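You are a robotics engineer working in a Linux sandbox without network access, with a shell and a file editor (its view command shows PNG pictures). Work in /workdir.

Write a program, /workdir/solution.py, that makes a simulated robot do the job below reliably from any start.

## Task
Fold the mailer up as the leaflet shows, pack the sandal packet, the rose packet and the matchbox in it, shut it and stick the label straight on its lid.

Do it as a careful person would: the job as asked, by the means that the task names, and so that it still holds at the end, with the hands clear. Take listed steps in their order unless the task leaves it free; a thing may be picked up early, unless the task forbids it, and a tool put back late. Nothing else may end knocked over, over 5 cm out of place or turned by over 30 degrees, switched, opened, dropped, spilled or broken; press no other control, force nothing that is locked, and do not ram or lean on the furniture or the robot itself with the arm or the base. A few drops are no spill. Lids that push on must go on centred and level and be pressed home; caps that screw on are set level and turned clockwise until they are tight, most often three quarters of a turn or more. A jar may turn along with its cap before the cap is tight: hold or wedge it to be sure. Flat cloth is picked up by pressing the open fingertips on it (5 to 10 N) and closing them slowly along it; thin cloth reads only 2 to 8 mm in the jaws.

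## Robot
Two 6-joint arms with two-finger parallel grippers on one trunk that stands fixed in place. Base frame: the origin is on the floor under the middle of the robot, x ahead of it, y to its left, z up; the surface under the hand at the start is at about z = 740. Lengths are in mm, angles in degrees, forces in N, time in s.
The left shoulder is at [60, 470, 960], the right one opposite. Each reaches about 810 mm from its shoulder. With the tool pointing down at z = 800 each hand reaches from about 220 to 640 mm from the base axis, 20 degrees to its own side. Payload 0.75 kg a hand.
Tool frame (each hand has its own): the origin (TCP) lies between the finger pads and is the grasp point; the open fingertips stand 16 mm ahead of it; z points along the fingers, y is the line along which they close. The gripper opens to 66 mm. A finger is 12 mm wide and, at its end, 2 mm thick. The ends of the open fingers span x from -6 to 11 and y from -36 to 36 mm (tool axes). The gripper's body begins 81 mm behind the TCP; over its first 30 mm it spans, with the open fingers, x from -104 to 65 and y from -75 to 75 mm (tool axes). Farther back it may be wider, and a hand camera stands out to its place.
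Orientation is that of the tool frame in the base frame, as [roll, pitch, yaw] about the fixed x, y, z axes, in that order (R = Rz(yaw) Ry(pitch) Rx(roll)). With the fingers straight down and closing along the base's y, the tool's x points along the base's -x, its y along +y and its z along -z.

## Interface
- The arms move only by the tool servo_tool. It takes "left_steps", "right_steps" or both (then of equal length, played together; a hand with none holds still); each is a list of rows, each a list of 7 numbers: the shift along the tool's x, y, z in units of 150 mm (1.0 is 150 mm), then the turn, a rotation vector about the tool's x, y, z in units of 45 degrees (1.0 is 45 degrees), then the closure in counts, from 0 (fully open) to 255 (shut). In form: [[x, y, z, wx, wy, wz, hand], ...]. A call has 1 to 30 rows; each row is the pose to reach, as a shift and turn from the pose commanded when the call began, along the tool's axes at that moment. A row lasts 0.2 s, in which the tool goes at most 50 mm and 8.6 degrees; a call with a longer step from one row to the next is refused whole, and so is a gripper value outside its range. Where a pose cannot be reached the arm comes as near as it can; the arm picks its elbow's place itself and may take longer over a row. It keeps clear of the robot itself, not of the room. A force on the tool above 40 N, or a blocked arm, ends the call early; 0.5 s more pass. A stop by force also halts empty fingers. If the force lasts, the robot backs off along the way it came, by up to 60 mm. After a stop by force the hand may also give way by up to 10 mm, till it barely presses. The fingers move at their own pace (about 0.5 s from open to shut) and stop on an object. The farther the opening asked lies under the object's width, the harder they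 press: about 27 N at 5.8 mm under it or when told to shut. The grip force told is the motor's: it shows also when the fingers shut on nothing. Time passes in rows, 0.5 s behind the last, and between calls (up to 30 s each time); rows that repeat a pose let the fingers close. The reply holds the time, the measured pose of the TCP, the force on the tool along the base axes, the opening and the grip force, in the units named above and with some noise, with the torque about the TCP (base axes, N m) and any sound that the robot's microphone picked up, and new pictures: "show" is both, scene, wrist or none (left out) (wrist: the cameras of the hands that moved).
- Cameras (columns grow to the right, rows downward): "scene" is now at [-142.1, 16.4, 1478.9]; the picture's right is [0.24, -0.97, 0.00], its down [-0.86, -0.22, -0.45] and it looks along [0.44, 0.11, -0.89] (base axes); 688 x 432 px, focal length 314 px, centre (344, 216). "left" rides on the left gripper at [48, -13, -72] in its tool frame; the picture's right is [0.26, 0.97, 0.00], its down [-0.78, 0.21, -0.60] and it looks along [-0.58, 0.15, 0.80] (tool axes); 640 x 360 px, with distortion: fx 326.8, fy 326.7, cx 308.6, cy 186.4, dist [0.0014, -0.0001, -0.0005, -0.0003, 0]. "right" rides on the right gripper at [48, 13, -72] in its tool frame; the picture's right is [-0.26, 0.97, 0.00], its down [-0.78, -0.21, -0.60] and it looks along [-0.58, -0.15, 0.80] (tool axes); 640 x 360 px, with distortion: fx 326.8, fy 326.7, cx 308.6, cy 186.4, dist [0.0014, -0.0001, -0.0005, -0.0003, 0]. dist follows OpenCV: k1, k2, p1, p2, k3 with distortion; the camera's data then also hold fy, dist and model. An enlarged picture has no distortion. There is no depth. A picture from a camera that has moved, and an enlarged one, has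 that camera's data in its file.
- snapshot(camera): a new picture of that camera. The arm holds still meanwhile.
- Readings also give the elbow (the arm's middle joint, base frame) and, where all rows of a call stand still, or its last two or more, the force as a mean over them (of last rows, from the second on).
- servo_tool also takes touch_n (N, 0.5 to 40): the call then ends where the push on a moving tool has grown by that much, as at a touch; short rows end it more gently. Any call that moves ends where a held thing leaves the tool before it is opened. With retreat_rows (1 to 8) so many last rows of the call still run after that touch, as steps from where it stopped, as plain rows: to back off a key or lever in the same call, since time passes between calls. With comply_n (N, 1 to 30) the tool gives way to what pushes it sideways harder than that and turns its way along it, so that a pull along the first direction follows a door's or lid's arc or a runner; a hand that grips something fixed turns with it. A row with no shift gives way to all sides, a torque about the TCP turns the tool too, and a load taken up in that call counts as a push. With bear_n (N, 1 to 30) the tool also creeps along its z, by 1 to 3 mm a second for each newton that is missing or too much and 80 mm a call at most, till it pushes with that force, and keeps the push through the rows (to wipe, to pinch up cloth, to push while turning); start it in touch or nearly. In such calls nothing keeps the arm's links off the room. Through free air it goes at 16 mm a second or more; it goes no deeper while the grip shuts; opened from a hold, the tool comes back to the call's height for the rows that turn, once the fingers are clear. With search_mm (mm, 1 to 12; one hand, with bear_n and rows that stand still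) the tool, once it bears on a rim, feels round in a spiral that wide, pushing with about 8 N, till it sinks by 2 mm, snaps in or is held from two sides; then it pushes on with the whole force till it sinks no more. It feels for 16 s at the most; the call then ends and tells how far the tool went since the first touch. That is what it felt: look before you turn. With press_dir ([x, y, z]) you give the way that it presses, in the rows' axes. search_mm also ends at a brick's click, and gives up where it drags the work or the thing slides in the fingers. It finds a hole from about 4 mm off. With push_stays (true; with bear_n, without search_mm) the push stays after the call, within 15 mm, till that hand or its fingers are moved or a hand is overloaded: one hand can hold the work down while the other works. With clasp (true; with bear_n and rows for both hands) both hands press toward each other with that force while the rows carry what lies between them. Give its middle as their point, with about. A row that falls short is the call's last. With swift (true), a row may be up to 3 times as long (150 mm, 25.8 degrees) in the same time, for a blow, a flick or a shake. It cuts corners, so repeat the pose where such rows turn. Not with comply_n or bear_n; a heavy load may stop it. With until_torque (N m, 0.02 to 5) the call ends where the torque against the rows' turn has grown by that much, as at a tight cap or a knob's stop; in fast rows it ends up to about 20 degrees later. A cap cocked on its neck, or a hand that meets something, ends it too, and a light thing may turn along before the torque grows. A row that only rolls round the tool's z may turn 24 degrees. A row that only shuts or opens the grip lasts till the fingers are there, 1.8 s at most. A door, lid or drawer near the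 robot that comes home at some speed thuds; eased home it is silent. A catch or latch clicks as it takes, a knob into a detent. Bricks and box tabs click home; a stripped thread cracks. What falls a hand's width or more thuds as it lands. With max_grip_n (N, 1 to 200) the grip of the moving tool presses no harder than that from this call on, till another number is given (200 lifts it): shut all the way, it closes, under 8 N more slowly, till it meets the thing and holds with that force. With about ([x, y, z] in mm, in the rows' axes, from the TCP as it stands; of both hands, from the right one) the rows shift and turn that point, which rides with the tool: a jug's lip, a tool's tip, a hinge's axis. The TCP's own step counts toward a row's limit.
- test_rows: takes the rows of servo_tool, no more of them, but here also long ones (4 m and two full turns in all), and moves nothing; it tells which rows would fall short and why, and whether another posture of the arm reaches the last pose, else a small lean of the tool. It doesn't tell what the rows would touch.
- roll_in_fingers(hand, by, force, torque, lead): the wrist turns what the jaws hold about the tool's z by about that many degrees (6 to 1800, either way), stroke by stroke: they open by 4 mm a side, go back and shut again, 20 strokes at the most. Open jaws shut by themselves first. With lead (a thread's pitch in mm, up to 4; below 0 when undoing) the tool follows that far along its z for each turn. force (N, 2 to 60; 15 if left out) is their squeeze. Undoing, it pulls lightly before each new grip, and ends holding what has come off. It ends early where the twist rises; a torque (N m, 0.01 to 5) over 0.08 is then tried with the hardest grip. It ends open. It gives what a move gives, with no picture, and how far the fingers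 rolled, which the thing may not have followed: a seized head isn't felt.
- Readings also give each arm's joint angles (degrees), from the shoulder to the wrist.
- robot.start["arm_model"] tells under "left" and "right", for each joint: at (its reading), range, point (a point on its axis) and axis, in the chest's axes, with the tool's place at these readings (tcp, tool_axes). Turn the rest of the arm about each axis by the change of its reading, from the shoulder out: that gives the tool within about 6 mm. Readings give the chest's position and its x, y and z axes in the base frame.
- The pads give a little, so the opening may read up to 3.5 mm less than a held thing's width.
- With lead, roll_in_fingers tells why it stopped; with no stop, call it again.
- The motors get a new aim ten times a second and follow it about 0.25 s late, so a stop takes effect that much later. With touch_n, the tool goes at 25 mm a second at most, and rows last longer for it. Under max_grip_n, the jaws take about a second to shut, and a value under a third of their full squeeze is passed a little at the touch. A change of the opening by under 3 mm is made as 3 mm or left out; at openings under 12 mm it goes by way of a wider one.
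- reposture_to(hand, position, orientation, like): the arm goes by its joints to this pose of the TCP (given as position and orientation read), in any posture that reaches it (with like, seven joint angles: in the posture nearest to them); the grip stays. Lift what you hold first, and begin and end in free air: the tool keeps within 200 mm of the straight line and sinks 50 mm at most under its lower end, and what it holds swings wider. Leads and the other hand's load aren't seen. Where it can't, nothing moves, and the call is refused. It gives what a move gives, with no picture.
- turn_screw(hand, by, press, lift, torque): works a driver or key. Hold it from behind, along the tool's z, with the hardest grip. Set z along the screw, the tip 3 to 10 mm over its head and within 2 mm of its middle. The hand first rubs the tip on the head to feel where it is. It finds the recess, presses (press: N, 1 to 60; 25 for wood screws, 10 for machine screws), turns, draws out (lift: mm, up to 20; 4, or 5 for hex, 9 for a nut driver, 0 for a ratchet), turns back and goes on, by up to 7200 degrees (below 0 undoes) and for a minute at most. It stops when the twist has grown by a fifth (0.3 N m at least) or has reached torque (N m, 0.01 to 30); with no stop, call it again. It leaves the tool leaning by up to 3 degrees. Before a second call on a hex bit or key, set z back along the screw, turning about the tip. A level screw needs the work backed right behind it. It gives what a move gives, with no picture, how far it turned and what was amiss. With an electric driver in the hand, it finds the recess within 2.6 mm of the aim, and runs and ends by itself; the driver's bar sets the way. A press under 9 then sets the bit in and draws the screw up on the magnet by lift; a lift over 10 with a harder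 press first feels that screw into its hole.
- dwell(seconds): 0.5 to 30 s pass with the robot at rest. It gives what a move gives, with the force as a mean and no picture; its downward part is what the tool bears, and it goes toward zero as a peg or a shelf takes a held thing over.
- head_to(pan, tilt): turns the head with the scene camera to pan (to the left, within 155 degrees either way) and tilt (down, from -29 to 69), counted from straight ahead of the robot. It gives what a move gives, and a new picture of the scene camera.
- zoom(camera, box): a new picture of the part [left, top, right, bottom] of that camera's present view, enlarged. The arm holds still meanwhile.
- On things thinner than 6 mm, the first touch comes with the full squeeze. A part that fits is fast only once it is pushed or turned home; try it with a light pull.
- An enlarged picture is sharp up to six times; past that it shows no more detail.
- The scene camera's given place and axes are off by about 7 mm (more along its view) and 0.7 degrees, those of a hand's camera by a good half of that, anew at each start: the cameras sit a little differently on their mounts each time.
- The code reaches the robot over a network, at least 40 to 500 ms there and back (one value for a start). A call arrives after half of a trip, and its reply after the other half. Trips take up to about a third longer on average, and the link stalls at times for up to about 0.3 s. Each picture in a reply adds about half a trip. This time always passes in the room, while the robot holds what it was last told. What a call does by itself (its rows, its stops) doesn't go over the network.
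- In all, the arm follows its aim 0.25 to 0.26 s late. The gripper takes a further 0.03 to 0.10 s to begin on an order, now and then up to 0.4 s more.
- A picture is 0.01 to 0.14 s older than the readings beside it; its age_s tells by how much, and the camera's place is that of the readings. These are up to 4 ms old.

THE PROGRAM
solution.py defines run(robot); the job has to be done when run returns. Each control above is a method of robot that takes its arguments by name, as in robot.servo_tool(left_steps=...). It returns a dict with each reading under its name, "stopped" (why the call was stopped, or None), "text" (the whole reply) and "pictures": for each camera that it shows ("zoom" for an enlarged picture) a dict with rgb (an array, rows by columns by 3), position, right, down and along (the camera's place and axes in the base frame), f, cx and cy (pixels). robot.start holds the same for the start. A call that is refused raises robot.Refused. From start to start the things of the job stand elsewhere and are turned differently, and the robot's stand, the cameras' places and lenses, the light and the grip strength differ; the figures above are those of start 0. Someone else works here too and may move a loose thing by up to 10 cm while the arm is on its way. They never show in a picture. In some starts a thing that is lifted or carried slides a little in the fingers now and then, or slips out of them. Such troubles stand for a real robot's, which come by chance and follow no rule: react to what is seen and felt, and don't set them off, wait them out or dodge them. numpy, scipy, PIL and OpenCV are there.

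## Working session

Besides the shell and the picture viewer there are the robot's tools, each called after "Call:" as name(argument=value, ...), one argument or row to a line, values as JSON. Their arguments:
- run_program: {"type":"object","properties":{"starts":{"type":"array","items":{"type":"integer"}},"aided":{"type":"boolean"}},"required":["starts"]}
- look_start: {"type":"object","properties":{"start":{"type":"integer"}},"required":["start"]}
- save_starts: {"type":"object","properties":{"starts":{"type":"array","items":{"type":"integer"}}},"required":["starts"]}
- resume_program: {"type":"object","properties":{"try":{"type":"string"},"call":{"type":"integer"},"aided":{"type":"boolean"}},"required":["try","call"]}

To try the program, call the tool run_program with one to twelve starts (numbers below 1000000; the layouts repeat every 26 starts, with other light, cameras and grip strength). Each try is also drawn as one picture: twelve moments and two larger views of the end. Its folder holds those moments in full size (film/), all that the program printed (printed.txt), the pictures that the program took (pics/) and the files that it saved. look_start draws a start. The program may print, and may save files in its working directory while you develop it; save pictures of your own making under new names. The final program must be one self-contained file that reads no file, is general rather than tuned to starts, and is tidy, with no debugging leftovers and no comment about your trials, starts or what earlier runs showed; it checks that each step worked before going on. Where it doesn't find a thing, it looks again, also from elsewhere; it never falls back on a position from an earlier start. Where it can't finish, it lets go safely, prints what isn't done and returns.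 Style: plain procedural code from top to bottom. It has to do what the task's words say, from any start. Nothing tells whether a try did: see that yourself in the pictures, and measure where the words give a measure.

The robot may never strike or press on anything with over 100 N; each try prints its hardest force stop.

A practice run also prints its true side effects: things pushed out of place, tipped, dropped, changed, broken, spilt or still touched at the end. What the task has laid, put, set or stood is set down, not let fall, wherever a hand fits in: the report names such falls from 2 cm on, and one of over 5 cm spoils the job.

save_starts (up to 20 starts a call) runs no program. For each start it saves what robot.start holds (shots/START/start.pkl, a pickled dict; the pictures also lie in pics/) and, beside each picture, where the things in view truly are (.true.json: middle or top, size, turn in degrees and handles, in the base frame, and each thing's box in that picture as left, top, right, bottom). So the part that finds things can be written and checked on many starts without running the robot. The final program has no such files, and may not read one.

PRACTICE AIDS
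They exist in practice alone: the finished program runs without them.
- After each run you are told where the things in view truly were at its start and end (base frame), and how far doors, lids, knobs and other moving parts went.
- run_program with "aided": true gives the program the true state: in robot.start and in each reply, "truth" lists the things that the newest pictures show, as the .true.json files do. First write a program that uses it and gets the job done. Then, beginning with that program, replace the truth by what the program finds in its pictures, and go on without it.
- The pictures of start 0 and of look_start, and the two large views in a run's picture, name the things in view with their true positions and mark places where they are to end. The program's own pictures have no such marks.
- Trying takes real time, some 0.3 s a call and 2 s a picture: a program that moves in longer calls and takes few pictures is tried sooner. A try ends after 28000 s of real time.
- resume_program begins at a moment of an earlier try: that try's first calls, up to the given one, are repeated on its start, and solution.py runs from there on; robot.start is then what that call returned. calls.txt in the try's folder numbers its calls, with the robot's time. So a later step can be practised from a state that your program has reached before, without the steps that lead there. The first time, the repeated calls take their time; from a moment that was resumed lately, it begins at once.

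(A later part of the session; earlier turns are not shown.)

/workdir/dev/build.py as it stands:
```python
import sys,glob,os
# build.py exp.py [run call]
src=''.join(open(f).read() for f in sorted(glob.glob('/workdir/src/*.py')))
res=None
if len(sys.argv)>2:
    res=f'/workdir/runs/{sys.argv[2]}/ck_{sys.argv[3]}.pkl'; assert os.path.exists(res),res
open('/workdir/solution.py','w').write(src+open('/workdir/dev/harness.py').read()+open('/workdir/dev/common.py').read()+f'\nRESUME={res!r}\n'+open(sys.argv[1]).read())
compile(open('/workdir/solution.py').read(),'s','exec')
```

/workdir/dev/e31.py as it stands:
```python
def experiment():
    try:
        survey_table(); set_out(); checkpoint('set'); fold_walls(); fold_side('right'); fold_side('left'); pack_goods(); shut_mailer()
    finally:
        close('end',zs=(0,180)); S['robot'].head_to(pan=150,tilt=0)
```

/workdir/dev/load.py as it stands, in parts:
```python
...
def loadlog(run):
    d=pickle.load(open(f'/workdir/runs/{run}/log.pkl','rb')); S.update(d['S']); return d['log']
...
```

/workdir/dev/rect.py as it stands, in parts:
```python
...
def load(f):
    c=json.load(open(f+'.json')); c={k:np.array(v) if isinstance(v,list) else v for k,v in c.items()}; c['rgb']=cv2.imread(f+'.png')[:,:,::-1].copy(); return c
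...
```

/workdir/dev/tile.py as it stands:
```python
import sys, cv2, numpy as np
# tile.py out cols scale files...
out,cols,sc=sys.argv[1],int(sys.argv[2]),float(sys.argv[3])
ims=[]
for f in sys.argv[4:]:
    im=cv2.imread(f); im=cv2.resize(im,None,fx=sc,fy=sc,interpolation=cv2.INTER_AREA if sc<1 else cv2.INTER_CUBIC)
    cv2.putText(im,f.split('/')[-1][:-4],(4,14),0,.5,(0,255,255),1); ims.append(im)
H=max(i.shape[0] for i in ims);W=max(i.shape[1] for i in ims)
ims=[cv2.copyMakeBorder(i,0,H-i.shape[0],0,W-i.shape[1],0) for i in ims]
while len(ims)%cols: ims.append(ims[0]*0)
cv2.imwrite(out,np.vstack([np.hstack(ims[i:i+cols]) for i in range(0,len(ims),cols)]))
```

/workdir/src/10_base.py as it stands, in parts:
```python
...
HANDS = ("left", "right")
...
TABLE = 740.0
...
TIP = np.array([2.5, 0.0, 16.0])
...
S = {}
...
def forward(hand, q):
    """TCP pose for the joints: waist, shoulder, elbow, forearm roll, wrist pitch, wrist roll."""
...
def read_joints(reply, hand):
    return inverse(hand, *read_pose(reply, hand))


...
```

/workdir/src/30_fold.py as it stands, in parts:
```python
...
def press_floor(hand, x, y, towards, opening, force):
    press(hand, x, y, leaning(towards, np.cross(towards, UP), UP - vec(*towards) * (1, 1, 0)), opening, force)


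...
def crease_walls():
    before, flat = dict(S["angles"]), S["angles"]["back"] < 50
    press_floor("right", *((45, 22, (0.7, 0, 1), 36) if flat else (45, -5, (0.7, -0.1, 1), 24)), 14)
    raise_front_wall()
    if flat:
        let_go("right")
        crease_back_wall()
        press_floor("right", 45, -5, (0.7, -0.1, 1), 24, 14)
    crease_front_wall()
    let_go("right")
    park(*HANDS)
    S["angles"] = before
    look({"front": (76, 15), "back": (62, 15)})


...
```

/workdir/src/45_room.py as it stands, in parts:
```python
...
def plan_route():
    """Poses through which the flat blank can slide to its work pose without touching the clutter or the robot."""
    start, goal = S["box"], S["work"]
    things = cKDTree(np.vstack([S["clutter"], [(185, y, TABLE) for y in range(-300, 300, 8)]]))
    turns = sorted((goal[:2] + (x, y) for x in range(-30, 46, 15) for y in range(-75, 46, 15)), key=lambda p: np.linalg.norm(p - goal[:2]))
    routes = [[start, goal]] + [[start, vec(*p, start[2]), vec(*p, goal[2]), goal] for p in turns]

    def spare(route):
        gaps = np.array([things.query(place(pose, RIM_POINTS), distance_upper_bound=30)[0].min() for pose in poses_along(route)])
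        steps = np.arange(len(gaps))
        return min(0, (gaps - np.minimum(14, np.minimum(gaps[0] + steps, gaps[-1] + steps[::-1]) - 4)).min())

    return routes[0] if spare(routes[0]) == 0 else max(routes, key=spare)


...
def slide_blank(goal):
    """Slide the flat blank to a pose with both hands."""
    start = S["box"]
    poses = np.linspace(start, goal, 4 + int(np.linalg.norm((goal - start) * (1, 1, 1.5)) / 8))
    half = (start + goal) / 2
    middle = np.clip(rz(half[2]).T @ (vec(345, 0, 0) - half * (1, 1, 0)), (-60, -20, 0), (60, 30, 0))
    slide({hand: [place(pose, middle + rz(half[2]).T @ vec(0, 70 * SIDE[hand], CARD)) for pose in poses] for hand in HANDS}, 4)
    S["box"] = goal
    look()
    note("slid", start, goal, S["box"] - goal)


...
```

```bash
cd /workdir && cat dev/plan_view.py | head -40; cat dev/d2.py; python3 dev/tile.py view/a.png 2 1.0 runs/067_start6/film/11*.png runs/067_start1/film/11*.png; ls runs/067_start6/pics | head -50
```

```text
exec(open('/workdir/dev/load.py').read())
L=pickle.load(open('/workdir/dev/layouts.pkl','rb'))
def canvas(sc=0.42):
    W,H=int(1000*sc),int(560*sc); im=np.full((H,W,3),255,np.uint8)
    def px(p): p=np.atleast_2d(p); return np.round(np.c_[(480-p[:,1])*sc,(760-p[:,0])*sc]).astype(np.int32)
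    def poly(pose,pts,col,fill=False,th=1):
        P=px(place(pose,np.c_[np.array(pts,float)[:,:2],np.zeros(len(pts))]))
        cv2.fillPoly(im,[P],col) if fill else cv2.polylines(im,[P],True,col,th,cv2.LINE_AA)
    def rect(pose,s,col,fill=True,sh=(0,0)): poly(pose,[(x*s[0]/2+sh[0],y*s[1]/2+sh[1]) for x,y in((-1,-1),(1,-1),(1,1),(-1,1))],col,fill)
    for x in range(200,800,100): cv2.line(im,tuple(px(vec(x,480))[0]),tuple(px(vec(x,-520))[0]),(225,225,225))
    for y in range(-500,500,100): cv2.line(im,tuple(px(vec(200,y))[0]),tuple(px(vec(760,y))[0]),(225,225,225) if y else (160,160,160))
    return im,px,poly,rect
def tp(t): return vec(*t['centre'][:2],t['yaw'])
def draw(k):
    T=L[k]; im,px,poly,rect=canvas()
    poly(tp(T['mailer']),OUTLINE,(120,170,210),True)
    rect(tp(T['label']),(120,118),(150,150,150),sh=(0,42)); rect(tp(T['label']),(60,80),(0,0,0),False)
    for n,t in T.items():
        if n.startswith('mailer') or n=='label': continue
        col={'sandal packet':(0,110,255),'rose packet':(180,100,255),'matchbox':(0,220,230)}.get(n,(0,140,0))
        rect(tp(t),t['size'],col)
    c=tuple(px(vec(60,-470))[0]); cv2.circle(im,c,int(590*.42),(255,0,0)); cv2.circle(im,tuple(px(vec(60,470))[0]),int(590*.42),(0,0,255))
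    cv2.putText(im,str(k),(5,18),0,0.6,(0,0,0),2); cv2.rectangle(im,(0,0),im.shape[1::-1],(0,0,0))
    return im,px,poly,rect
def sheet(ims,cols,f):
    ims=ims+[ims[0]*0+255]*(-len(ims)%cols); cv2.imwrite(f,np.vstack([np.hstack(ims[i:i+cols]) for i in range(0,len(ims),cols)]))
if __name__=='__main__':
    sheet([draw(k)[0] for k in range(26)],4,'/workdir/view/a.png')
    print(sorted({(n,tuple(t['size'])) for T in L.values() for n,t in T.items() if not n.startswith('mailer')}))
# dry setting-out and packing on the 26 layouts
__name__='x'; exec(open('/workdir/dev/dry.py').read())
import time
L=pickle.load(open('/workdir/dev/layouts.pkl','rb'))
def tp(t): return vec(*t['centre'][:2],t['yaw'])
def note(*a):
    if 'tight' in str(a[0]): warn(a[0],*a[1:])
    if a[0] in('aside','route') and len(sys.argv)>2: print('   ',*a)
def layout(k):
    load_ck('/workdir/runs/066_start1/ck_34.pkl'); T=L[k]; seen.clear(); ROWS.clear(); fake()
    S['box']=tp(T['mailer']); S['label']=tp(T['label']); S['goods']={n:tp(T[n]) for n in GOODS}
    far=np.vstack([mailer_points()]+[block_points(p,GOODS[n]) for n,p in S['goods'].items()]); far=max(605,far[far[:,1]>-200,0].max()+10)
    py=T['green pot']['centre'][1] if 'green pot' in T else -360 ; px=T['green pot']['centre'][0] if 'green pot' in T else 330
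    S['clutter']=np.vstack([block_points(S['label'],(120,118,75),(0,42,0)),block_points(S['label'],(60,24,1),(0,-28,75)),block_points(vec(px,py-70,0),(50,195,46)),block_points(vec(px+185,py-40,0),(165,90,46)),block_points(vec(far+20,40,0),(40,440,46))])
res={}
for k in eval(sys.argv[1]):
    layout(k); t=time.time(); print(k)
    try:
        set_out(); res[k]=(dict(S['goods']),S['work'],S['clutter'])
        print('   work',S['work'],round(work_room(S['work'],cKDTree(S['clutter']))),dict(ROWS),round(time.time()-t))
        S['angles'].update({n:90. for n in PANELS if n not in('lid','tuck','left wing','right wing')})
        pack_goods()
    except Failed as e: print('   FAILED',e)
000_left.json
000_left.png
000_right.json
000_right.png
000_scene.json
000_scene.png
002_scene.json
002_scene.png
003_zoom.json
003_zoom.png
004_zoom.json
004_zoom.png
005_left.json
005_left.png
007_left.json
007_left.png
008_left.json
008_left.png
010_left.json
010_left.png
013_left.json
013_left.png
016_left.json
016_left.png
019_right.json
019_right.png
020_right.json
020_right.png
022_right.json
022_right.png
024_right.json
024_right.png
027_right.json
027_right.png
030_right.json
030_right.png
033_zoom.json
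033_zoom.png
034_zoom.json
034_zoom.png
035_zoom.json
035_zoom.png
036_zoom.json
036_zoom.png
037_zoom.json
037_zoom.png
038_zoom.json
038_zoom.png
039_zoom.json
039_zoom.png
```

View /workdir/view/a.png

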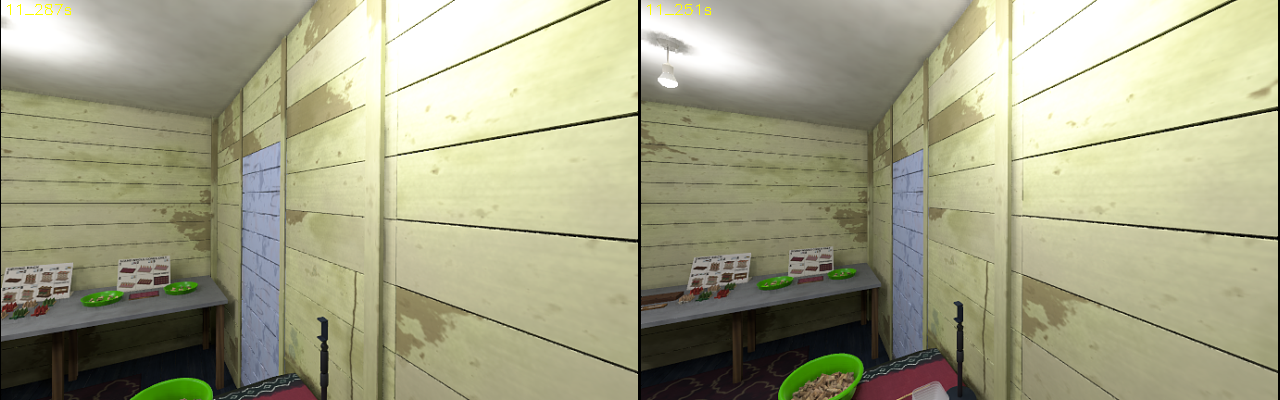

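```bash
cd /workdir && python3 dev/tile.py view/a.png 2 1.0 runs/067_start6/pics/002_scene.png runs/067_start1/pics/002_scene.png runs/067_start6/film/10*.png runs/067_start16/film/10*.png
cat > /tmp/a.py <<'E'
exec(open('/workdir/dev/load.py').read())
log=loadlog('067_start1')
for e in log:
    if 60<=e['n']<=68 and e['name']=='servo_tool':
        nx=log[e['n']]
        o=''
        for h in HANDS:
            p=forward(h,read_joints(e['reply'],h)+S['offset'][h]); a=forward(h,nx['aim'][h]+S['offset'][h])
            o+=' %s tip %s lag %s'%(h[0],p[0]+p[1]@TIP,a[0]+a[1]@TIP-p[0]-p[1]@TIP)
        print(e['n'],o)
E
python3 /tmp/a.py
```

```text
60  l tip [340.88  68.6  802.1 ] lag [-0.96  1.2  -3.55] r tip [ 283.56 -409.33 1023.92] lag [ 3.94 -0.67  0.08]
61  l tip [341.45  68.09 801.91] lag [-1.53  1.71 -3.36] r tip [348.36 -68.32 799.07] lag [ 0.06 -1.62 -0.52]
62  l tip [341.64  68.11 753.4 ] lag [-1.72  1.7  -1.85] r tip [347.1  -69.2  750.94] lag [ 1.32 -0.74  0.61]
63  l tip [339.64  69.79 744.38] lag [ 0.28  0.01 -0.83] r tip [347.25 -69.64 744.26] lag [ 1.16 -0.3  -0.71]
64  l tip [349.01  70.01 744.2 ] lag [ 1.1  -0.12 -0.64] r tip [342.29 -71.77 744.26] lag [-0.68  1.92 -0.71]
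65  l tip [349.92  69.04 752.43] lag [ 0.19  0.85 -0.88] r tip [342.48 -70.01 750.57] lag [-0.87  0.16  0.98]
66  l tip [349.05  69.34 799.65] lag [ 1.05  0.56 -1.1 ] r tip [342.88 -70.46 797.71] lag [-1.27  0.61  0.84]
67  l tip [349.36  68.71 801.46] lag [ 0.75  1.18 -2.91] r tip [ 287.   -410.15 1023.2 ] lag [0.5  0.15 0.8 ]
68  l tip [ 285.38  411.93 1023.87] lag [ 2.12 -1.93  0.13] r tip [ 286.27 -410.36 1022.89] lag [1.23 0.36 1.11]
```

View /workdir/view/a.png

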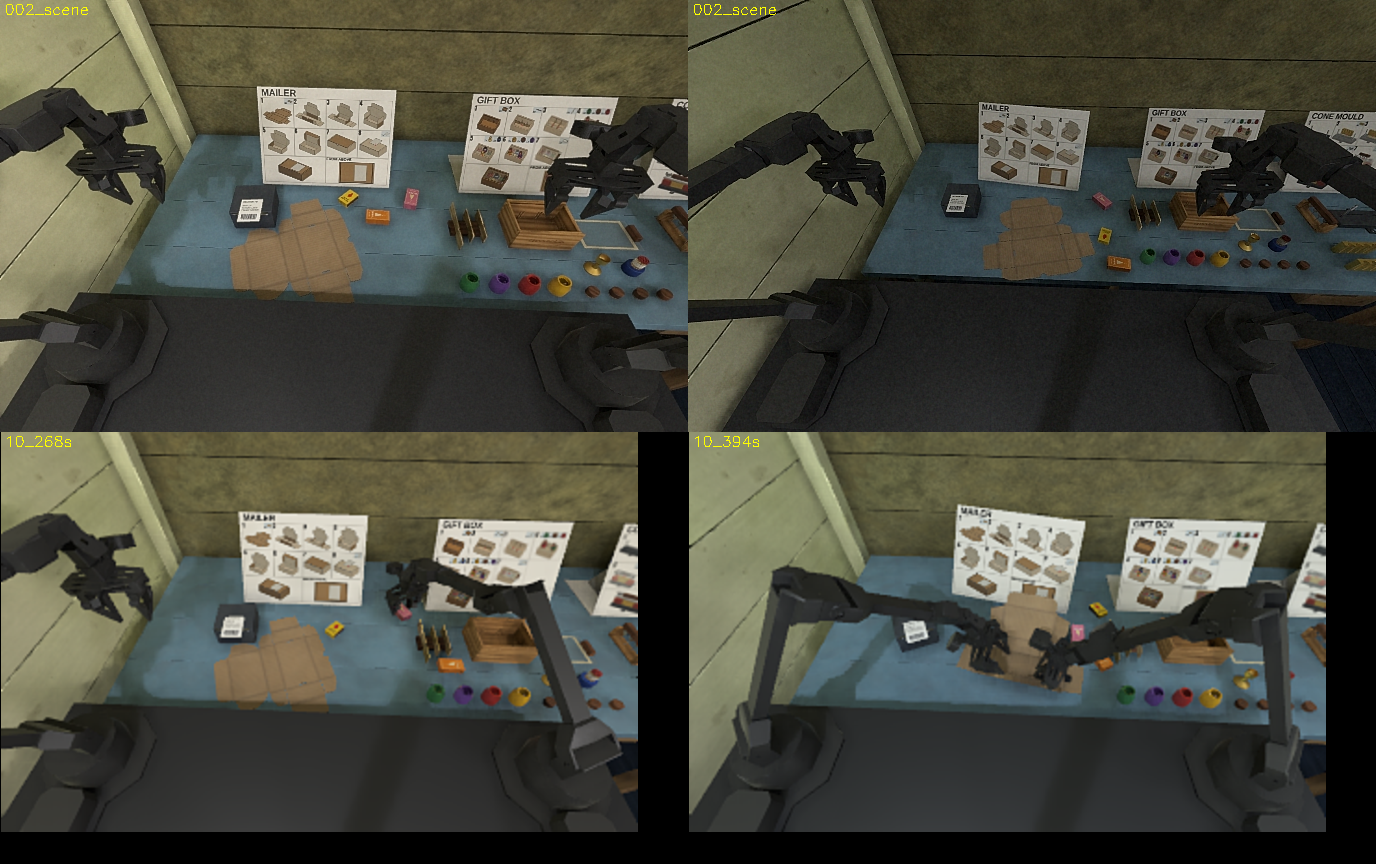

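```bash
cd /workdir
python3 - <<'E'
import re
def sub(f,a,b,n=1):
    s=open(f).read(); assert a in s,(f,a); open(f,'w').write(s.replace(a,b))
f='src/30_fold.py'
sub(f,'''    press_floor("right", *((45, 22, (0.7, 0, 1), 36) if flat else (45, -5, (0.7, -0.1, 1), 24)), 14)
''','''    press_floor("right", *((45, 22, (0.7, 0, 1), 36) if flat else (45, 16, (0.7, 0.03, 1), 24)), 14)
''')
sub(f,'''press_floor("right", 45, -5, (0.7, -0.1, 1), 24, 14)''','''press_floor("right", 45, 16, (0.7, 0.03, 1), 24, 14)''')
f='src/45_room.py'
sub(f,'''    """Slide the flat blank to a pose with both hands."""
    start = S["box"]
    poses = np.linspace(start, goal, 4 + int(np.linalg.norm((goal - start) * (1, 1, 1.5)) / 8))''','''    """Slide the flat blank to a pose with both hands. In a turn, it trails them a little."""
    start = S["box"]
    poses = np.linspace(start, goal + (0, 0, np.clip(goal[2] - start[2], -3.5, 3.5)),
                        4 + int(np.linalg.norm((goal - start) * (1, 1, 1.5)) / 8))''')
sub(f,"[(185, y, TABLE)","[(170, y, TABLE)")
E
cat dev/dry.py; python3 dev/d2.py "[6,9]" v
```

```text
# dry.py : run the built solution.py against a perfect fake robot; report joint limits and clearances
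import sys,pickle,builtins,inspect,collections
src=open('/workdir/solution.py').read(); exec(src)
def load_ck(f):
    S.clear(); S.update(clicks=0,locked=[],packed=[]); S.update(pickle.load(open(f,'rb'))); S.pop('bias',None)
seen=set(); SWEPT=[]; ROWS=collections.Counter()
def where(): return '<'.join(f.function for f in inspect.stack(0)[2:] if f.function not in('<module>','move','play','<lambda>','until','experiment','warn'))
def warn(key,*a):
    k=(key,where())
    if k not in seen: seen.add(k); print(' ',k[1],key,*a)
def play(rows,show='none',**o):
    rows=paced({h:led(h,p) for h,p in rows.items()}); n=max(len(r) for r in rows.values()); worst={}; ROWS['rows']+=n; ROWS['calls']+=(n+29)//30
    def bad(key,v,*a):
        if key not in worst or v<worst[key][0]: worst[key]=(round(float(v),1),*a)
    fixed=cKDTree(np.vstack([S['clutter'],[(0,0,-999)]])); transit='swing' in where()
    for k in range(n):
        for h,path in rows.items():
            r=path[min(k,len(path)-1)]; q=r['command']
            for name,v in r.items(): S[name][h]=v
            m=np.minimum(q-JOINT_LOW,JOINT_HIGH-q); m[2]=q[2]-20; m[4]=q[4]-6
            if m.min()<2: bad(h+' joint%d'%m.argmin(),m.min(),q.round(0))
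        sp={h:balls_now(h) for h in HANDS}
        d=(np.linalg.norm(sp['left'][0][:,None]-sp['right'][0],axis=2)-sp['left'][1][:,None]-sp['right'][1]).min()
        if d<6: bad('hands',d)
        for h in rows:
            c,r=sp[h]; big=(r>12)&(r!=24)
            if (c[big,2]-r[big]).min()<TABLE+8: bad(h+' table',(c[big,2]-r[big]).min()-TABLE)
            d=(np.hypot(np.maximum(c[:,0]-190,0),np.maximum(c[:,2]-830,0))-r).min()
            if d<3: bad(h+' plate',d)
            d=(fixed.query(c)[0]-r).min()
            if d<3: bad(h+' clutter',d)
            if not transit: SWEPT.append(np.c_[(c-at(0,0,0))@rz(S['box'][2]),r])
    for k,v in worst.items(): warn(k,*v)
    if 'roll_side' in where(): S['clicks']+=1
    fake()
def fake():
    r={'stopped':None}
    for h in HANDS:
        p,R=forward(h,S['aim'][h]); r.update({h+'_position':p,h+'_orientation':Rotation.from_matrix(R).as_euler('xyz',degrees=True),h+'_opening':37 if S['carrying'] else 66*(1-S['grip'][h]/255),h+'_grasp_force':9,h+'_wrist_force':[0,0,0]})
    S['reply']=r
for f in 'label_shot zoom_on close checkpoint follow_truth wait calibrate shot peek hand_view state'.split(): globals()[f]=lambda *a,**k:None
def note(*a):
    if 'tight' in str(a[0]): warn(a[0],*a[1:])
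def look(doubts=None):
    park(*HANDS); S['angles'].update({n:a for n,(a,_) in (doubts or {}).items()})
def find_on_table(name,near=None): return S['label'] if name=='label' else S['goods'][name]
def find_thing(cam,name,base,near=None,least=0): S['share']=1; return near
def is_packed(name): return np.linalg.norm((S['goods'][name]-S['box'])[:2])<60
def angles(r=None): return ''
def ang(n): return np.nan
DRY=True
if __name__=='__main__':
    load_ck(RESUME)
    if len(sys.argv)>1: S['box']=vec(*map(float,sys.argv[1:4]))
    fake(); experiment(); print('dry run done',dict(ROWS))
6
    route [382.  90.  20.] [352.   3.  20.] [352.   3. -90.] [352. -12. -90.] 29.257182784109027
    aside sandal packet [494. -81. 177.] (0, 0, 0) [ 595. -290.  120.]
    aside matchbox [ 570.   10. -131.] None None
    aside matchbox [ 505.   -27.5 -131. ] (0, 0, 14) [ 520. -260.  -60.]
    route [352. -12. -90.] [352. -12. -90.] 29.257182784109027
   work [352. -12. -90.] 29 {'rows': 657, 'calls': 75} 4
9
    route [399. 142. -82.] [352.  36. -93.] 16.403169363076394
    aside sandal packet [ 310. -178. -123.] None None
    aside matchbox [ 427. -143.  -55.] (1, 0, 0) [ 460. -200.  -60.]
    aside sandal packet [ 310. -178. -123.] None None
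    aside rose packet [ 558. -181. -111.] (0, -5, 0) [ 595. -200.   90.]
    aside sandal packet [ 310. -178. -123.] None None
    aside rose packet [ 595. -200.   90.] (0, -5, 0) [ 595. -200.   90.]
    aside sandal packet [ 310. -178. -123.] None None
    aside rose packet [ 595. -200.   90.] (0, -5, 0) [ 595. -200.   90.]
    aside sandal packet [ 310. -178. -123.] None None
    aside rose packet [ 595. -200.   90.] (0, -5, 0) [ 595. -200.   90.]
    aside sandal packet [ 310. -178. -123.] None None
    aside rose packet [ 595. -200.   90.] (0, -5, 0) [ 595. -200.   90.]
    aside sandal packet [ 310. -178. -123.] None None
    aside rose packet [ 595. -200.   90.] (0, -5, 0) [ 595. -200.   90.]
    aside sandal packet [ 310. -178. -123.] None None
    aside rose packet [ 595. -200.   90.] (0, -5, 0) [ 595. -200.   90.]
   FAILED the goods could not be cleared away
```

```bash
cd /workdir && python3 dev/build.py dev/e31.py
```

```text
(no output)
```

Call:
run_program(
  starts=[13,1,16,6],
  aided=true,
)

```text
start 13: the program ran to its end; ended at 673 s after 246 calls; force stops 0; side effects: none; picture: runs/068_start13/film.png
truly, at the start (base frame, mm): mailer middle [345.0, -61.0, 741.0], turned -97.0 degrees; sandal packet middle [479.0, -261.0, 751.0], turned 126.0 degrees; mailer inside top [349.0, -62.0, 742.0], turned -97.0 degrees; rose packet middle [578.0, -277.0, 751.0], turned -85.0 degrees; matchbox middle [311.0, -288.0, 748.0], turned -100.0 degrees; label middle [575.0, 231.0, 815.0], turned -82.0 degrees; mailer right inner wall middle [326.0, -222.0, 741.0], turned to 0.0 degrees (shut 90.0, open 0.0); mailer right wall top middle [329.0, -197.0, 741.0], turned to -0.0 degrees (shut 90.0, open 0.0); mailer right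 outer wall middle [332.0, -170.0, 741.0], turned to -0.0 degrees (shut 90.0, open 0.0); mailer right back ear middle [405.0, -174.0, 741.0], turned to 0.0 degrees (shut 90.0, open 0.0); green pot middle [330.0, -360.0, 762.0], turned -90.0 degrees; mailer right front ear middle [260.0, -157.0, 741.0], turned to -0.0 degrees (shut 90.0, open 0.0); mailer right lid wing middle [483.0, -173.0, 741.0], turned to 0.0 degrees (shut 90.0, open 0.0); mailer back wall middle [419.0, -70.0, 741.0], turned to -0.0 degrees (shut 90.0, open 0.0); mailer front wall middle [271.0, -52.0, 741.0], turned to 0.0 degrees (shut 90.0, open 0.0); mailer left front ear middle [284.0, 52.0, 741.0], turned to -0.0 degrees (shut 90.0, open 0.0)
truly, at the end (base frame, mm): mailer middle [362.0, -38.0, 741.0], turned -70.0 degrees; sandal packet middle [479.0, -261.0, 751.0], turned 126.0 degrees; mailer inside top [365.0, -37.0, 742.0], turned -70.0 degrees; rose packet middle [578.0, -277.0, 751.0], turned -85.0 degrees; matchbox middle [311.0, -288.0, 748.0], turned -100.0 degrees; label middle [575.0, 231.0, 815.0], turned -82.0 degrees; purple pot middle [330.0, -436.0, 762.0], turned -90.0 degrees; green pot middle [330.0, -360.0, 762.0], turned -90.0 degrees; red pot middle [330.0, -512.0, 762.0], turned -90.0 degrees; yellow pot middle [330.0, -588.0, 762.0], turned -90.0 degrees; short divider middle [515.0, -431.0, 761.0], turned 0.0 degrees; short divider middle [515.0, -395.0, 761.0], turned 0.0 degrees; long divider middle [515.0, -359.0, 761.0], turned 0.0 degrees; gift box middle [515.0, -590.0, 777.0], turned -90.0 degrees; mailer right lid wing middle [447.0, -108.0, 841.0], turned to -0.2 degrees (shut 90.0, open 0.0); mailer right wall top middle [390.0, -117.0, 789.0],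 turned to 92.5 degrees (shut 90.0, open 0.0)
truly, parts that move: mailer right inner wall turns from 90 (shut) to 0 (open) degrees: 0 at the start, 0 to 99.2 on the way, 86.6 at the end; mailer right wall top turns from 90 (shut) to 0 (open) degrees: -0 at the start, -0 to 93 on the way, 92.5 at the end; mailer right outer wall turns from 90 (shut) to 0 (open) degrees: -0 at the start, -0.7 to 95.9 on the way, 89.4 at the end; mailer right back ear turns from 90 (shut) to 0 (open) degrees: 0 at the start, 0 to 151.3 on the way, 89.4 at the end; mailer right front ear turns from 90 (shut) to 0 (open) degrees: -0 at the start, -1.7 to 142.1 on the way, 89.4 at the end; mailer right lid wing turns from 90 (shut) to 0 (open) degrees: 0 at the start, -0.2 to 0.2 on the way, -0.2 at the end; mailer back wall turns from 90 (shut) to 0 (open) degrees: -0 at the start, -0 to 101.2 on the way, 87.2 at the end; mailer front wall turns from 90 (shut) to 0 (open) degrees: 0 at the start, -6.8 to 132.8 on the way, 87.5 at the end
FAILED the left side does not stand

start 1: the program ran to its end; ended at 853 s after 301 calls; force stops 0; side effects: none; picture: runs/068_start1/film.png
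truly, at the start (base frame, mm): mailer middle [351.0, -5.0, 741.0], turned -79.0 degrees; sandal packet middle [302.0, -263.0, 751.0], turned 172.0 degrees; mailer inside top [354.0, -5.0, 742.0], turned -79.0 degrees; rose packet middle [577.0, -246.0, 751.0], turned 127.0 degrees; matchbox middle [412.0, -234.0, 748.0], turned 70.0 degrees; label middle [487.0, 286.0, 815.0], turned -90.0 degrees; mailer left outer wall middle [329.0, 103.0, 741.0], turned to -0.0 degrees (shut 90.0, open 0.0); mailer left wall top middle [324.0, 128.0, 741.0], turned to -0.0 degrees (shut 90.0, open 0.0); mailer left back ear middle [402.0, 112.0, 741.0], turned to 0.0 degrees (shut 90.0, open 0.0); mailer left front ear middle [258.0, 84.0, 741.0], turned to -0.0 degrees (shut 90.0, open 0.0); mailer left inner wall middle [319.0, 154.0, 741.0], turned to 0.0 degrees (shut 90.0, open 0.0); mailer back wall middle [424.0, 9.0, 741.0], turned to -0.0 degrees (shut 90.0, open 0.0); mailer front wall middle [277.0, -20.0, 741.0], turned to 0.0 degrees (shut 90.0, open 0.0); mailer left lid wing middle [480.0, 117.0, 741.0], turned to 0.0 degrees (shut 90.0, open 0.0); mailer lid middle [497.0, 23.0, 741.0], turned to -0.0 degrees (shut 90.0, open 0.0); mailer right outer wall middle [372.0, -113.0, 741.0], turned to -0.0 degrees (shut 90.0, open 0.0)
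truly, at the end (base frame, mm): mailer middle [360.0, -37.0, 741.0], turned -76.0 degrees; sandal packet middle [485.0, -289.0, 751.0], turned -60.0 degrees; mailer inside top [364.0, -36.0, 742.0], turned -76.0 degrees; rose packet middle [577.0, -246.0, 751.0], turned 127.0 degrees; matchbox middle [412.0, -234.0, 748.0], turned 70.0 degrees; label middle [487.0, 286.0, 815.0], turned -90.0 degrees; purple pot middle [330.0, -436.0, 762.0], turned -90.0 degrees; green pot middle [330.0, -360.0, 762.0], turned -90.0 degrees; red pot middle [330.0, -512.0, 762.0], turned -90.0 degrees; yellow pot middle [330.0, -588.0, 762.0], turned -90.0 degrees; short divider middle [515.0, -431.0, 761.0], turned 0.0 degrees; short divider middle [515.0, -395.0, 761.0], turned 0.0 degrees; long divider middle [515.0, -359.0, 761.0], turned 0.0 degrees; label feeder middle [530.0, 286.0, 777.0], turned -90.0 degrees; mailer right lid wing middle [439.0, -116.0, 841.0], turned to -0.0 degrees (shut 90.0, open 0.0); gift box middle [515.0, -590.0, 777.0], turned -90.0 degrees
truly, parts that move: mailer left outer wall turns from 90 (shut) to 0 (open) degrees: -0 at the start, -0.6 to 91.3 on the way, 89.4 at the end; mailer left wall top turns from 90 (shut) to 0 (open) degrees: -0 at the start, -0 to 82.3 on the way, 81.9 at the end; mailer left back ear turns from 90 (shut) to 0 (open) degrees: 0 at the start, 0 to 148.6 on the way, 89.4 at the end; mailer left front ear turns from 90 (shut) to 0 (open) degrees: -0 at the start, -0.1 to 145.5 on the way, 89.4 at the end; mailer left inner wall turns from 90 (shut) to 0 (open) degrees: 0 at the start, -0.2 to 102.1 on the way, 97.2 at the end; mailer back wall turns from 90 (shut) to 0 (open) degrees: -0 at the start, -0 to 100.8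 on the way, 86.7 at the end; mailer front wall turns from 90 (shut) to 0 (open) degrees: 0 at the start, -6.2 to 136.1 on the way, 87 at the end; mailer left lid wing turns from 90 (shut) to 0 (open) degrees: 0 at the start, 0 to 0 on the way, 0 at the end
FAILED the left side is not locked

start 16: the program ran to its end; ended at 609 s after 228 calls; force stops 3, the hardest at 52 N; side effects: none; picture: runs/068_start16/film.png
truly, at the start (base frame, mm): mailer middle [355.0, -1.0, 741.0], turned -90.0 degrees; sandal packet middle [400.0, -175.0, 753.0], turned 66.0 degrees; mailer inside top [359.0, -1.0, 742.0], turned -90.0 degrees; rose packet middle [493.0, -201.0, 751.0], turned 85.0 degrees; matchbox middle [536.0, -114.0, 750.0], turned -117.0 degrees; label middle [435.0, 296.0, 815.0], turned -66.0 degrees; mailer left wall top middle [355.0, 136.0, 741.0], turned to -0.0 degrees (shut 90.0, open 0.0); mailer left inner wall middle [354.0, 161.0, 741.0], turned to -0.0 degrees (shut 90.0, open 0.0); mailer left outer wall middle [355.0, 109.0, 741.0], turned to -0.0 degrees (shut 90.0, open 0.0); mailer left front ear middle [281.0, 104.0, 741.0], turned to -0.0 degrees (shut 90.0, open 0.0); mailer left back ear middle [428.0, 105.0, 741.0], turned to 0.0 degrees (shut 90.0, open 0.0); mailer right inner wall middle [357.0, -163.0, 741.0], turned to -0.0 degrees (shut 90.0, open 0.0); mailer right wall top middle [356.0, -137.0, 741.0], turned to -0.0 degrees (shut 90.0, open 0.0); mailer right outer wall middle [356.0, -111.0, 741.0], turned to -0.0 degrees (shut 90.0, open 0.0); mailer right front ear middle [283.0, -106.0, 741.0], turned to -0.0 degrees (shut 90.0, open 0.0); mailer front wall middle [281.0, -1.0, 741.0],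 turned to -0.0 degrees (shut 90.0, open 0.0)
truly, at the end (base frame, mm): mailer middle [366.0, -7.0, 741.0], turned -89.0 degrees; sandal packet middle [400.0, -261.0, 751.0], turned -61.0 degrees; mailer inside top [370.0, -7.0, 742.0], turned -89.0 degrees; rose packet middle [493.0, -201.0, 751.0], turned 85.0 degrees; matchbox middle [610.0, -287.0, 748.0], turned -60.0 degrees; label middle [435.0, 296.0, 815.0], turned -66.0 degrees; purple pot middle [280.0, -386.0, 762.0], turned -90.0 degrees; red pot middle [280.0, -462.0, 762.0], turned -90.0 degrees; green pot middle [280.0, -310.0, 762.0], turned -90.0 degrees; yellow pot middle [280.0, -538.0, 762.0], turned -90.0 degrees; short divider middle [465.0, -381.0, 761.0], turned 0.0 degrees; label feeder middle [474.0, 314.0, 777.0], turned -66.0 degrees; short divider middle [465.0, -345.0, 761.0], turned 0.0 degrees; long divider middle [465.0, -309.0, 761.0], turned 0.0 degrees; gift box middle [465.0, -540.0, 777.0], turned -90.0 degrees; brass burner middle [345.0, -660.0, 768.0], turned -90.0 degrees
truly, parts that move: mailer left wall top turns from 90 (shut) to 0 (open) degrees: -0 at the start, -0.1 to 0.2 on the way, 0.2 at the end; mailer left inner wall turns from 90 (shut) to 0 (open) degrees: -0 at the start, -0.1 to -0 on the way, -0 at the end; mailer left outer wall turns from 90 (shut) to 0 (open) degrees: -0 at the start, -0.7 to 0.5 on the way, 0.5 at the end; mailer left front ear turns from 90 (shut) to 0 (open) degrees: -0 at the start, -0 to 138.4 on the way, 81.8 at the end; mailer left back ear turns from 90 (shut) to 0 (open) degrees: 0 at the start, 0 to 146.9 on the way, 84.3 at the end; mailer right inner wall turns from 90 (shut) to 0 (open) degrees: -0 at the start,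 -0 to 22.7 on the way, 9 at the end; mailer right wall top turns from 90 (shut) to 0 (open) degrees: -0 at the start, -0 to 74.6 on the way, 38.6 at the end; mailer right outer wall turns from 90 (shut) to 0 (open) degrees: -0 at the start, -0.8 to 93.6 on the way, 43.6 at the end
FAILED the right side is not locked

start 6: the program ran to its end; ended at 986 s after 391 calls; force stops 2, the hardest at 50 N; side effects: none; picture: runs/068_start6/film.png
truly, at the start (base frame, mm): mailer middle [382.0, 90.0, 741.0], turned 20.0 degrees; sandal packet middle [494.0, -81.0, 751.0], turned 177.0 degrees; mailer inside top [380.0, 93.0, 742.0], turned 20.0 degrees; rose packet middle [574.0, -190.0, 751.0], turned 76.0 degrees; matchbox middle [570.0, 10.0, 748.0], turned -131.0 degrees; label middle [451.0, 284.0, 815.0], turned -86.0 degrees; mailer left front ear middle [308.0, -15.0, 741.0], turned to -0.0 degrees (shut 90.0, open 0.0); mailer back wall middle [356.0, 160.0, 741.0], turned to 0.0 degrees (shut 90.0, open 0.0); mailer left back ear middle [258.0, 123.0, 741.0], turned to 0.0 degrees (shut 90.0, open 0.0); mailer lid middle [331.0, 230.0, 741.0], turned to 0.0 degrees (shut 90.0, open 0.0); mailer left lid wing middle [241.0, 199.0, 741.0], turned to -0.0 degrees (shut 90.0, open 0.0); mailer front wall middle [407.0, 19.0, 741.0], turned to 0.0 degrees (shut 90.0, open 0.0); mailer left outer wall middle [278.0, 52.0, 741.0], turned to -0.0 degrees (shut 90.0, open 0.0); mailer left wall top middle [254.0, 43.0, 741.0], turned to 0.0 degrees (shut 90.0, open 0.0); mailer left inner wall middle [229.0, 35.0, 741.0], turned to 0.0 degrees (shut 90.0, open 0.0); mailer tuck flap middle [308.0, 296.0, 741.0], turned to -0.0 degrees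 (shut 90.0, open 0.0)
truly, at the end (base frame, mm): mailer middle [362.0, -18.0, 741.0], turned -82.0 degrees; sandal packet middle [529.0, -230.0, 751.0], turned 150.0 degrees; mailer inside top [366.0, -17.0, 742.0], turned -82.0 degrees; rose packet middle [604.0, -258.0, 751.0], turned 119.0 degrees; matchbox middle [600.0, -174.0, 748.0], turned 147.0 degrees; label middle [451.0, 284.0, 815.0], turned -86.0 degrees; purple pot middle [280.0, -386.0, 762.0], turned -90.0 degrees; red pot middle [280.0, -462.0, 762.0], turned -90.0 degrees; green pot middle [280.0, -310.0, 762.0], turned -90.0 degrees; yellow pot middle [280.0, -538.0, 762.0], turned -90.0 degrees; short divider middle [465.0, -381.0, 761.0], turned 0.0 degrees; short divider middle [465.0, -345.0, 761.0], turned 0.0 degrees; long divider middle [465.0, -309.0, 761.0], turned 0.0 degrees; gift box middle [465.0, -540.0, 777.0], turned -90.0 degrees; label feeder middle [493.0, 287.0, 777.0], turned -86.0 degrees; brass burner middle [345.0, -660.0, 768.0], turned -90.0 degrees
truly, parts that move: mailer left front ear turns from 90 (shut) to 0 (open) degrees: -0 at the start, -0 to 140.6 on the way, 78.6 at the end; mailer back wall turns from 90 (shut) to 0 (open) degrees: 0 at the start, 0 to 101.4 on the way, 87.2 at the end; mailer left back ear turns from 90 (shut) to 0 (open) degrees: 0 at the start, 0 to 145.7 on the way, 86.3 at the end; mailer lid turns from 90 (shut) to 0 (open) degrees: 0 at the start, -7 to 0.4 on the way, -1 at the end; mailer left lid wing turns from 90 (shut) to 0 (open) degrees: -0 at the start, -0 to 0.1 on the way, 0.1 at the end; mailer front wall turns from 90 (shut) to 0 (open) degrees: 0 at the start, -6.6 to 132.8 on the way, 86.9 at the end; mailer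 left outer wall turns from 90 (shut) to 0 (open) degrees: -0 at the start, -0.6 to 91.8 on the way, 34.8 at the end; mailer left wall top turns from 90 (shut) to 0 (open) degrees: 0 at the start, 0 to 98.5 on the way, 54.2 at the end
FAILED the left side is not locked
```

```bash
cd /workdir; for s in 13 1; do echo == $s; sed -n '/checkpoint set/,$p' runs/068_start$s/notes.txt | cut -c1-190; done
```

```text
== 13
[47] == checkpoint set [351, -17, 741] y-92 t0 tR=0 iR=0
[50] l tip [-35.4 -76.1   0.7] lag [0.5 0.5 0.1] F [ 5.9  2.5 18.1] o56.5
[52] pry 51.5 51.8 51.0 4.9
[52]   pry l tip [-35.6 -71.7  10.7] lag [ 0.6 -0.1 -0.4] F [-10.   -6.1  15.9] o51.0
[58] look [0.95] [357.9 -14.  -91.1] front=8?
[61] l tip [-36.1 -74.5   0.7] lag [ 1.1 -0.9  0.1] F [-4.9 -2.4 16.1] o57.0
[63] pry 51.04 52.6 48.8 6.2
[63]   pry l tip [-36.3 -69.5  13.9] lag [ 1.3 -1.2 -0. ] F [-5.1 -3.  18.6] o48.8
[69] look [0.95] [362.6 -15.4 -91.1] front=16?
[69] == checkpoint pried [355, -18, 741] y-91 t0 tR=0 iR=0
[75]   raise_front_wall l tip [-32.4 -21.2  40.2] lag [-1.2 -1.6 -3.1] F [-7.5 -8.1  3. ] o65.9
[76]   raise_front_wall l tip [-31.7 -55.2  24.2] lag [-3.2  2.2  0.4] F [13.1  7.6 -5.5] o1.0
[83]   crease_back_wall l tip [-33.4 118.  106.9] lag [-1.6 -1.1  1.1] F [ -9.8 -16.7   3.9] o1.0
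[94]   crease_front_wall l tip [-34.3 -10.7  27.3] lag [-0.7  0.5 -1.3] F [-5.9 -8.8  4.7] o40.3
[101] look [0.9] [363.9 -11.8 -91.2] front=78? back=59?
[101] == checkpoint walls [357, -15, 741] y-92 t0 iL=0 iR=1
[107]   fold_ear l tip [-62.3  13.1  18.9] lag [-0.7  1.9 -1.9] F [-7.1 -8.   2.6] o49.9
[112]   fold_ear l tip [-62.4 -34.3  19.6] lag [-0.5 -1.6 -2.6] F [-0.   1.3  2.2] o0.0
[119] look [0.93] [363.9 -11.9 -91.3] front=71? back=61? lbe=87? lfe=83?
[119] == checkpoint ears [357, -15, 741] y-92 t0 tR=1 iR=1
[125]   fold_ear r tip [63.7 15.3 16. ] lag [-0.7 -0.3  1. ] F [ 7.2 -7.9  2.6] o49.9
[130]   fold_ear r tip [ 65.4 -35.2  17.7] lag [-2.3 -0.7 -0.7] F [ 5.9 -4.4  2.6] o0.0
[137] look [0.95] [364.  -12.  -91.2] front=71? back=62? rbe=90? rfe=84?
[137] == checkpoint ears [357, -15, 741] y-92 t0 iL=0 iR=1
[140] r tip [161.5 -21.7   1.2] lag [ 0.6 -0.2 -0.4] F [-3.2  2.  20.5] o55.4
[142] pry 50.5 51.5 47.7 5.5
[142]   pry r tip [157.5 -21.8  13.7] lag [-0.2 -0.1 -0. ] F [ 7.2 -5.7 15.3] o47.7
[148] look [0.95] [365.9  -6.5 -91.9] ri=12
[154]   raise_side r tip [ 54.1 -26.4  53.8] lag [-0.3 -0.2 -1.8] F [ 9.9 -4.6  2.5] o65.9
[161] look [0.95] [366.3  -7.3 -91.9] front=71? back=61? ro=53? ri=14
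[161] == checkpoint side up [360, -10, 741] y-92 t0 tR=1 iR=13
[168]   stand_walls l tip [-85.9  23.5  47. ] lag [-0.1  2.3  1.6] F [1.5 0.9 9.9] o42.6
[170]   stand_walls l tip [-90.3   6.6  41.1] lag [ 4.2 -2.3  1.6] F [-0.2  2.4  8.6] o41.9
[177]   roll_side r tip [81.2 -4.3 73.3] lag [-1.2  1.4  0.2] F [10.7 -5.9  1.3] o43.7
[178]   !! stopped in row 29 (right hand): the held thing left the tool; the commanded pose is now the measured one
[179]   roll_side r tip [85.9  1.6 17.5] lag [-1.7 -4.4 -3.9] F [ 0.1 -0.5  0. ] o8.6
[181]   roll_side r tip [85.1  2.9 11.4] lag [-1.9 -5.8 -4.3] F [ 5.6 -2.1  8.5] o6.4
[187]   sound heard click
[187]   click_side r tip [83.6 -1.8 50.7] lag [-0.4 -1.1 -0.7] F [-6.4  3.2 10.4] o0.0
[194] look [0.91] [365.8 -13.2 -91.5] ERR[0.  1.1 0. ] front=88? back=86? ro=89? rt=82? ri=93? lfe=81? lbe=81?
[194] == checkpoint locked [359, -17, 741] y-92 t0 iL=0 wR=0
[197] l tip [-162.2  -23.6    0.1] lag [0.  1.6 0.7] F [-2.3 -1.9 16.4] o55.7
[199] pry 50.5 48.6 47.0 5.7
[199]   pry l tip [-156.1  -23.9   13.3] lag [ 0.2  1.9 -0.4] F [-11.6  -8.6  19.8] o47.0
[205] look [0.93] [367.8 -17.9 -90.8] li=10
[211]   raise_side l tip [-51.7 -26.1  60.3] lag [-1.9 -0.4 -8.1] F [-13.5  -8.4  13.1] o65.9
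[218] look [0.78, 0.79] [369.3 -21.8 -84.5] front=87? back=84? lo=13? li=10(14)
[224]   raise_side l tip [-52.3 -26.7  60.2] lag [-1.3  0.2 -8.1] F [-15.7  -6.4  12.3] o65.9
[231] look [0.79, 0.81] [369.  -29.  -77.1] front=87? back=84? lo=17? li=10?
[237]   raise_side l tip [-53.  -26.3  60.5] lag [-0.6 -0.3 -8.4] F [-13.7  -2.7  11.1] o65.9
[244] look [0.81, 0.82] [368.  -34.9 -70. ] front=88? back=84? lo=20? li=10?
[245] end [362, -38, 741] y-70 t0 tR=92 wR=0
[246] FAILED the left side does not stand
== 1
[72] == checkpoint set [346, -14, 741] y-87 t0 iL=0 iR=0
[75] l tip [-36.1 -74.4   0. ] lag [ 1.1 -1.2  0.7] F [-0.4 -0.6 16.8] o56.7
[77] pry 51.5 52.5 51.9 5.0
[77]   pry l tip [-36.  -71.   10.1] lag [ 1.1 -1.   0.3] F [-9.1 -4.5 17.1] o51.9
[83] look [0.95] [349.4 -12.9 -87.1] front=8?
[86] l tip [-35.9 -74.2   0.1] lag [ 0.9 -1.1  0.6] F [-6.1 -2.4 17.5] o54.9
[88] pry 51.02 51.6 44.7 2.7
[88]   pry l tip [-34.7 -70.6  12.6] lag [-0.3  0.3  1. ] F [-7.5 -4.5 18.1] o44.7
[94] look [0.94] [352.7 -14.1 -87. ] front=16?
[94] == checkpoint pried [349, -15, 741] y-87 t0 iR=0
[100]   raise_front_wall l tip [-33.4 -21.9  40.4] lag [-0.3 -0.9 -3.3] F [-7.1 -7.6  3.3] o66.0
[101]   raise_front_wall l tip [-32.3 -53.3  24.9] lag [-2.6  0.3 -0.1] F [14.5  7.6 -5.4] o0.9
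[108]   crease_back_wall l tip [-32.9 115.8 109.3] lag [-2.   1.3 -1.4] F [ -6.9 -11.6   4.9] o0.9
[119]   crease_front_wall l tip [-34.4 -10.6  26.3] lag [-0.5  0.4 -0.3] F [-5.7 -8.   5.3] o40.2
[126] look [0.82, 0.59] [351.7 -11.9 -87.2] front=80? back=59?
[126] == checkpoint walls [348, -13, 741] y-88 t0 iR=1
[132]   fold_ear l tip [-62.2  14.7  19. ] lag [-0.8  0.2 -1.9] F [-7.  -6.5  3.8] o49.8
[137]   fold_ear l tip [-62.4 -34.6  18. ] lag [-0.6 -1.3 -1. ] F [-4.8 -3.6  2.3] o0.0
[144] look [0.85] [351.5 -11.8 -87.2] front=73? back=61? lbe=88? lfe=87?
[144] == checkpoint ears [348, -13, 741] y-88 t0 iR=1
[150]   fold_ear r tip [64.4 14.6 18.6] lag [-1.3  0.4 -1.6] F [ 5.9 -6.8  3.4] o50.1
[155]   fold_ear r tip [ 64.5 -34.6  18.3] lag [-1.5 -1.4 -1.3] F [-1.7  3.5 -0.9] o0.0
[162] look [0.85] [351.6 -11.9 -87.1] front=73? back=60? rbe=87? rfe=85?
[162] == checkpoint ears [348, -13, 741] y-87 t0 iR=1
[165] r tip [163.  -22.7   0.4] lag [-0.8  0.7  0.3] F [ 1.9 -4.2 16.2] o55.5
[167] pry 50.5 49.5 48.3 5.0
[167]   pry r tip [157.  -22.8  13.3] lag [-0.5  0.7 -0.1] F [ 9.6 -7.4 18.3] o48.3
[173] look [0.85, 0.86] [353.6  -7.2 -88.2] ri=6
[179]   raise_side r tip [ 53.2 -25.9  54. ] lag [ 0.5 -0.7 -1.9] F [ 8.3 -5.1  2.4] o66.0
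[186] look [0.85] [354.   -5.8 -87.8] front=73? back=60? ro=52? ri=11
[186] == checkpoint side up [350, -7, 741] y-88 t0 tR=1 iR=9
[193]   stand_walls l tip [-84.4  26.   48.5] lag [-0.2  1.5  0.2] F [4.5 3.3 8.9] o42.9
[195]   stand_walls l tip [-89.6   7.1  41.4] lag [ 4.9 -2.7  1.3] F [-1.9  0.3 10.9] o42.0
[202]   roll_side r tip [80.5 -3.9 73.5] lag [-0.5  0.8  0. ] F [ 8.1 -5.4  2.5] o43.8
[203]   !! stopped in row 29 (right hand): the held thing left the tool; the commanded pose is now the measured one
[204]   roll_side r tip [83.7 -1.4 16.6] lag [ 0.4 -1.5 -3. ] F [ 0.3 -0.4 -1.1] o8.1
[206]   sound heard click
[206]   roll_side r tip [83.6  0.1 11.6] lag [-0.3 -2.9 -4.5] F [ 5.9 -3.2  7.2] o6.3
[214] look [0.95] [355.6  -6.5 -87.4] front=88? back=86? ro=89? rt=83? ri=93? lfe=87? lbe=83?
[214] == checkpoint locked [352, -8, 741] y-88 t0 wL=0 wR=0
[217] l tip [-163.7  -22.     0.4] lag [1.5 0.  0.4] F [-3.4 -1.4 16.5] o55.8
[219] pry 50.5 48.9 41.1 0.1
[219]   pry l tip [-155.6  -22.5   11.3] lag [-0.3  0.4  1.6] F [-9.7 -5.1 14.7] o41.1
[225] look [0.95] [357.2  -9.8 -87. ] li=1?
[228] l tip [-163.7  -21.9    0.6] lag [ 1.6 -0.1  0.2] F [-0.5 -0.7 17.8] o54.0
[230] pry 50.49 48.3 43.5 0.1
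[230]   pry l tip [-156.3  -22.    11.9] lag [ 0.5 -0.1  0.9] F [-12.1  -5.2  17.2] o43.5
[236] look [0.95] [359.4 -14.6 -86.3] li=1?
[239] l tip [-162.9  -22.6    0.5] lag [0.7 0.6 0.3] F [-2.9 -3.1 14.9] o54.0
[241] pry 50.49 49.2 41.4 0.0
[241]   pry l tip [-155.8  -22.3   11.5] lag [-0.4  0.2  1.5] F [-11.7  -4.3  14.5] o41.4
[247] look [0.95] [362.8 -20.1 -85.5] li=2?
[250] l tip [-163.3  -22.1    0.6] lag [1.2 0.1 0.2] F [ 2.3  0.2 15.6] o54.3
[252] pry 50.48 48.6 45.3 6.0
[252]   pry l tip [-159.   -22.    12.5] lag [ 2.9 -0.1  0.4] F [-6.5 -4.2 17.9] o45.3
[258] look [0.95] [364.1 -25.5 -85.9] ERR[-0.3  1.  -0.3] li=12?
[264]   raise_side l tip [-55.3 -26.4  53.4] lag [ 1.4 -0.2 -1.4] F [-11.7  -4.6   4. ] o66.0
[271] look [0.93] [365.3 -29.7 -83.2] front=87? back=84? lo=51? li=14
[271] == checkpoint side up [362, -31, 741] y-83 t0 iL=14 wR=0
[277]   roll_side l tip [-81.1  -4.4  72.8] lag [1.1 1.4 0.7] F [-12.9  -4.6   1.9] o43.8
[278]   !! stopped in row 29 (left hand): the held thing left the tool; the commanded pose is now the measured one
[279]   roll_side l tip [-82.4  -1.7  17.9] lag [-1.8 -1.3 -4.3] F [-4.7 -2.5 -0.3] o8.7
[281]   roll_side l tip [-81.3  -1.4  11.9] lag [-1.8 -1.4 -4.8] F [-5.9 -2.4  6.6] o6.6
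[287]   click_side l tip [-87.7  -2.4  46.5] lag [ 4.3 -0.7  3.5] F [-4.1 -0.8  1.8] o0.0
[288]   click_side l tip [-89.9  -5.   40.7] lag [6.3 1.8 9.3] F [2.3 1.3 2.3] o0.0
[289]   click_side l tip [-91.   -5.7  37.9] lag [ 7.4  2.4 12. ] F [ 1.3 -0.3  3. ] o0.0
[290]   click_side l tip [-93.7  -8.5  33.1] lag [ 9.9  5.1 16.8] F [ 0.3 -0.4  3. ] o0.0
[291]   click_side l tip [-96.9  -9.8  28.5] lag [13.   6.3 21.4] F [-2.3 -1.3  2.9] o0.0
[292]   click_side l tip [-98.2 -10.3  26.4] lag [14.2  6.8 23.5] F [1.9 0.9 2.9] o0.0
[299] look [0.92] [363.6 -36.2 -75.7] front=87? back=83? lo=86? lt=83? li=93? rfe=89? rbe=89?
[300] end [360, -37, 741] y-76 t0 wR=0
[301] FAILED the left side is not locked
```

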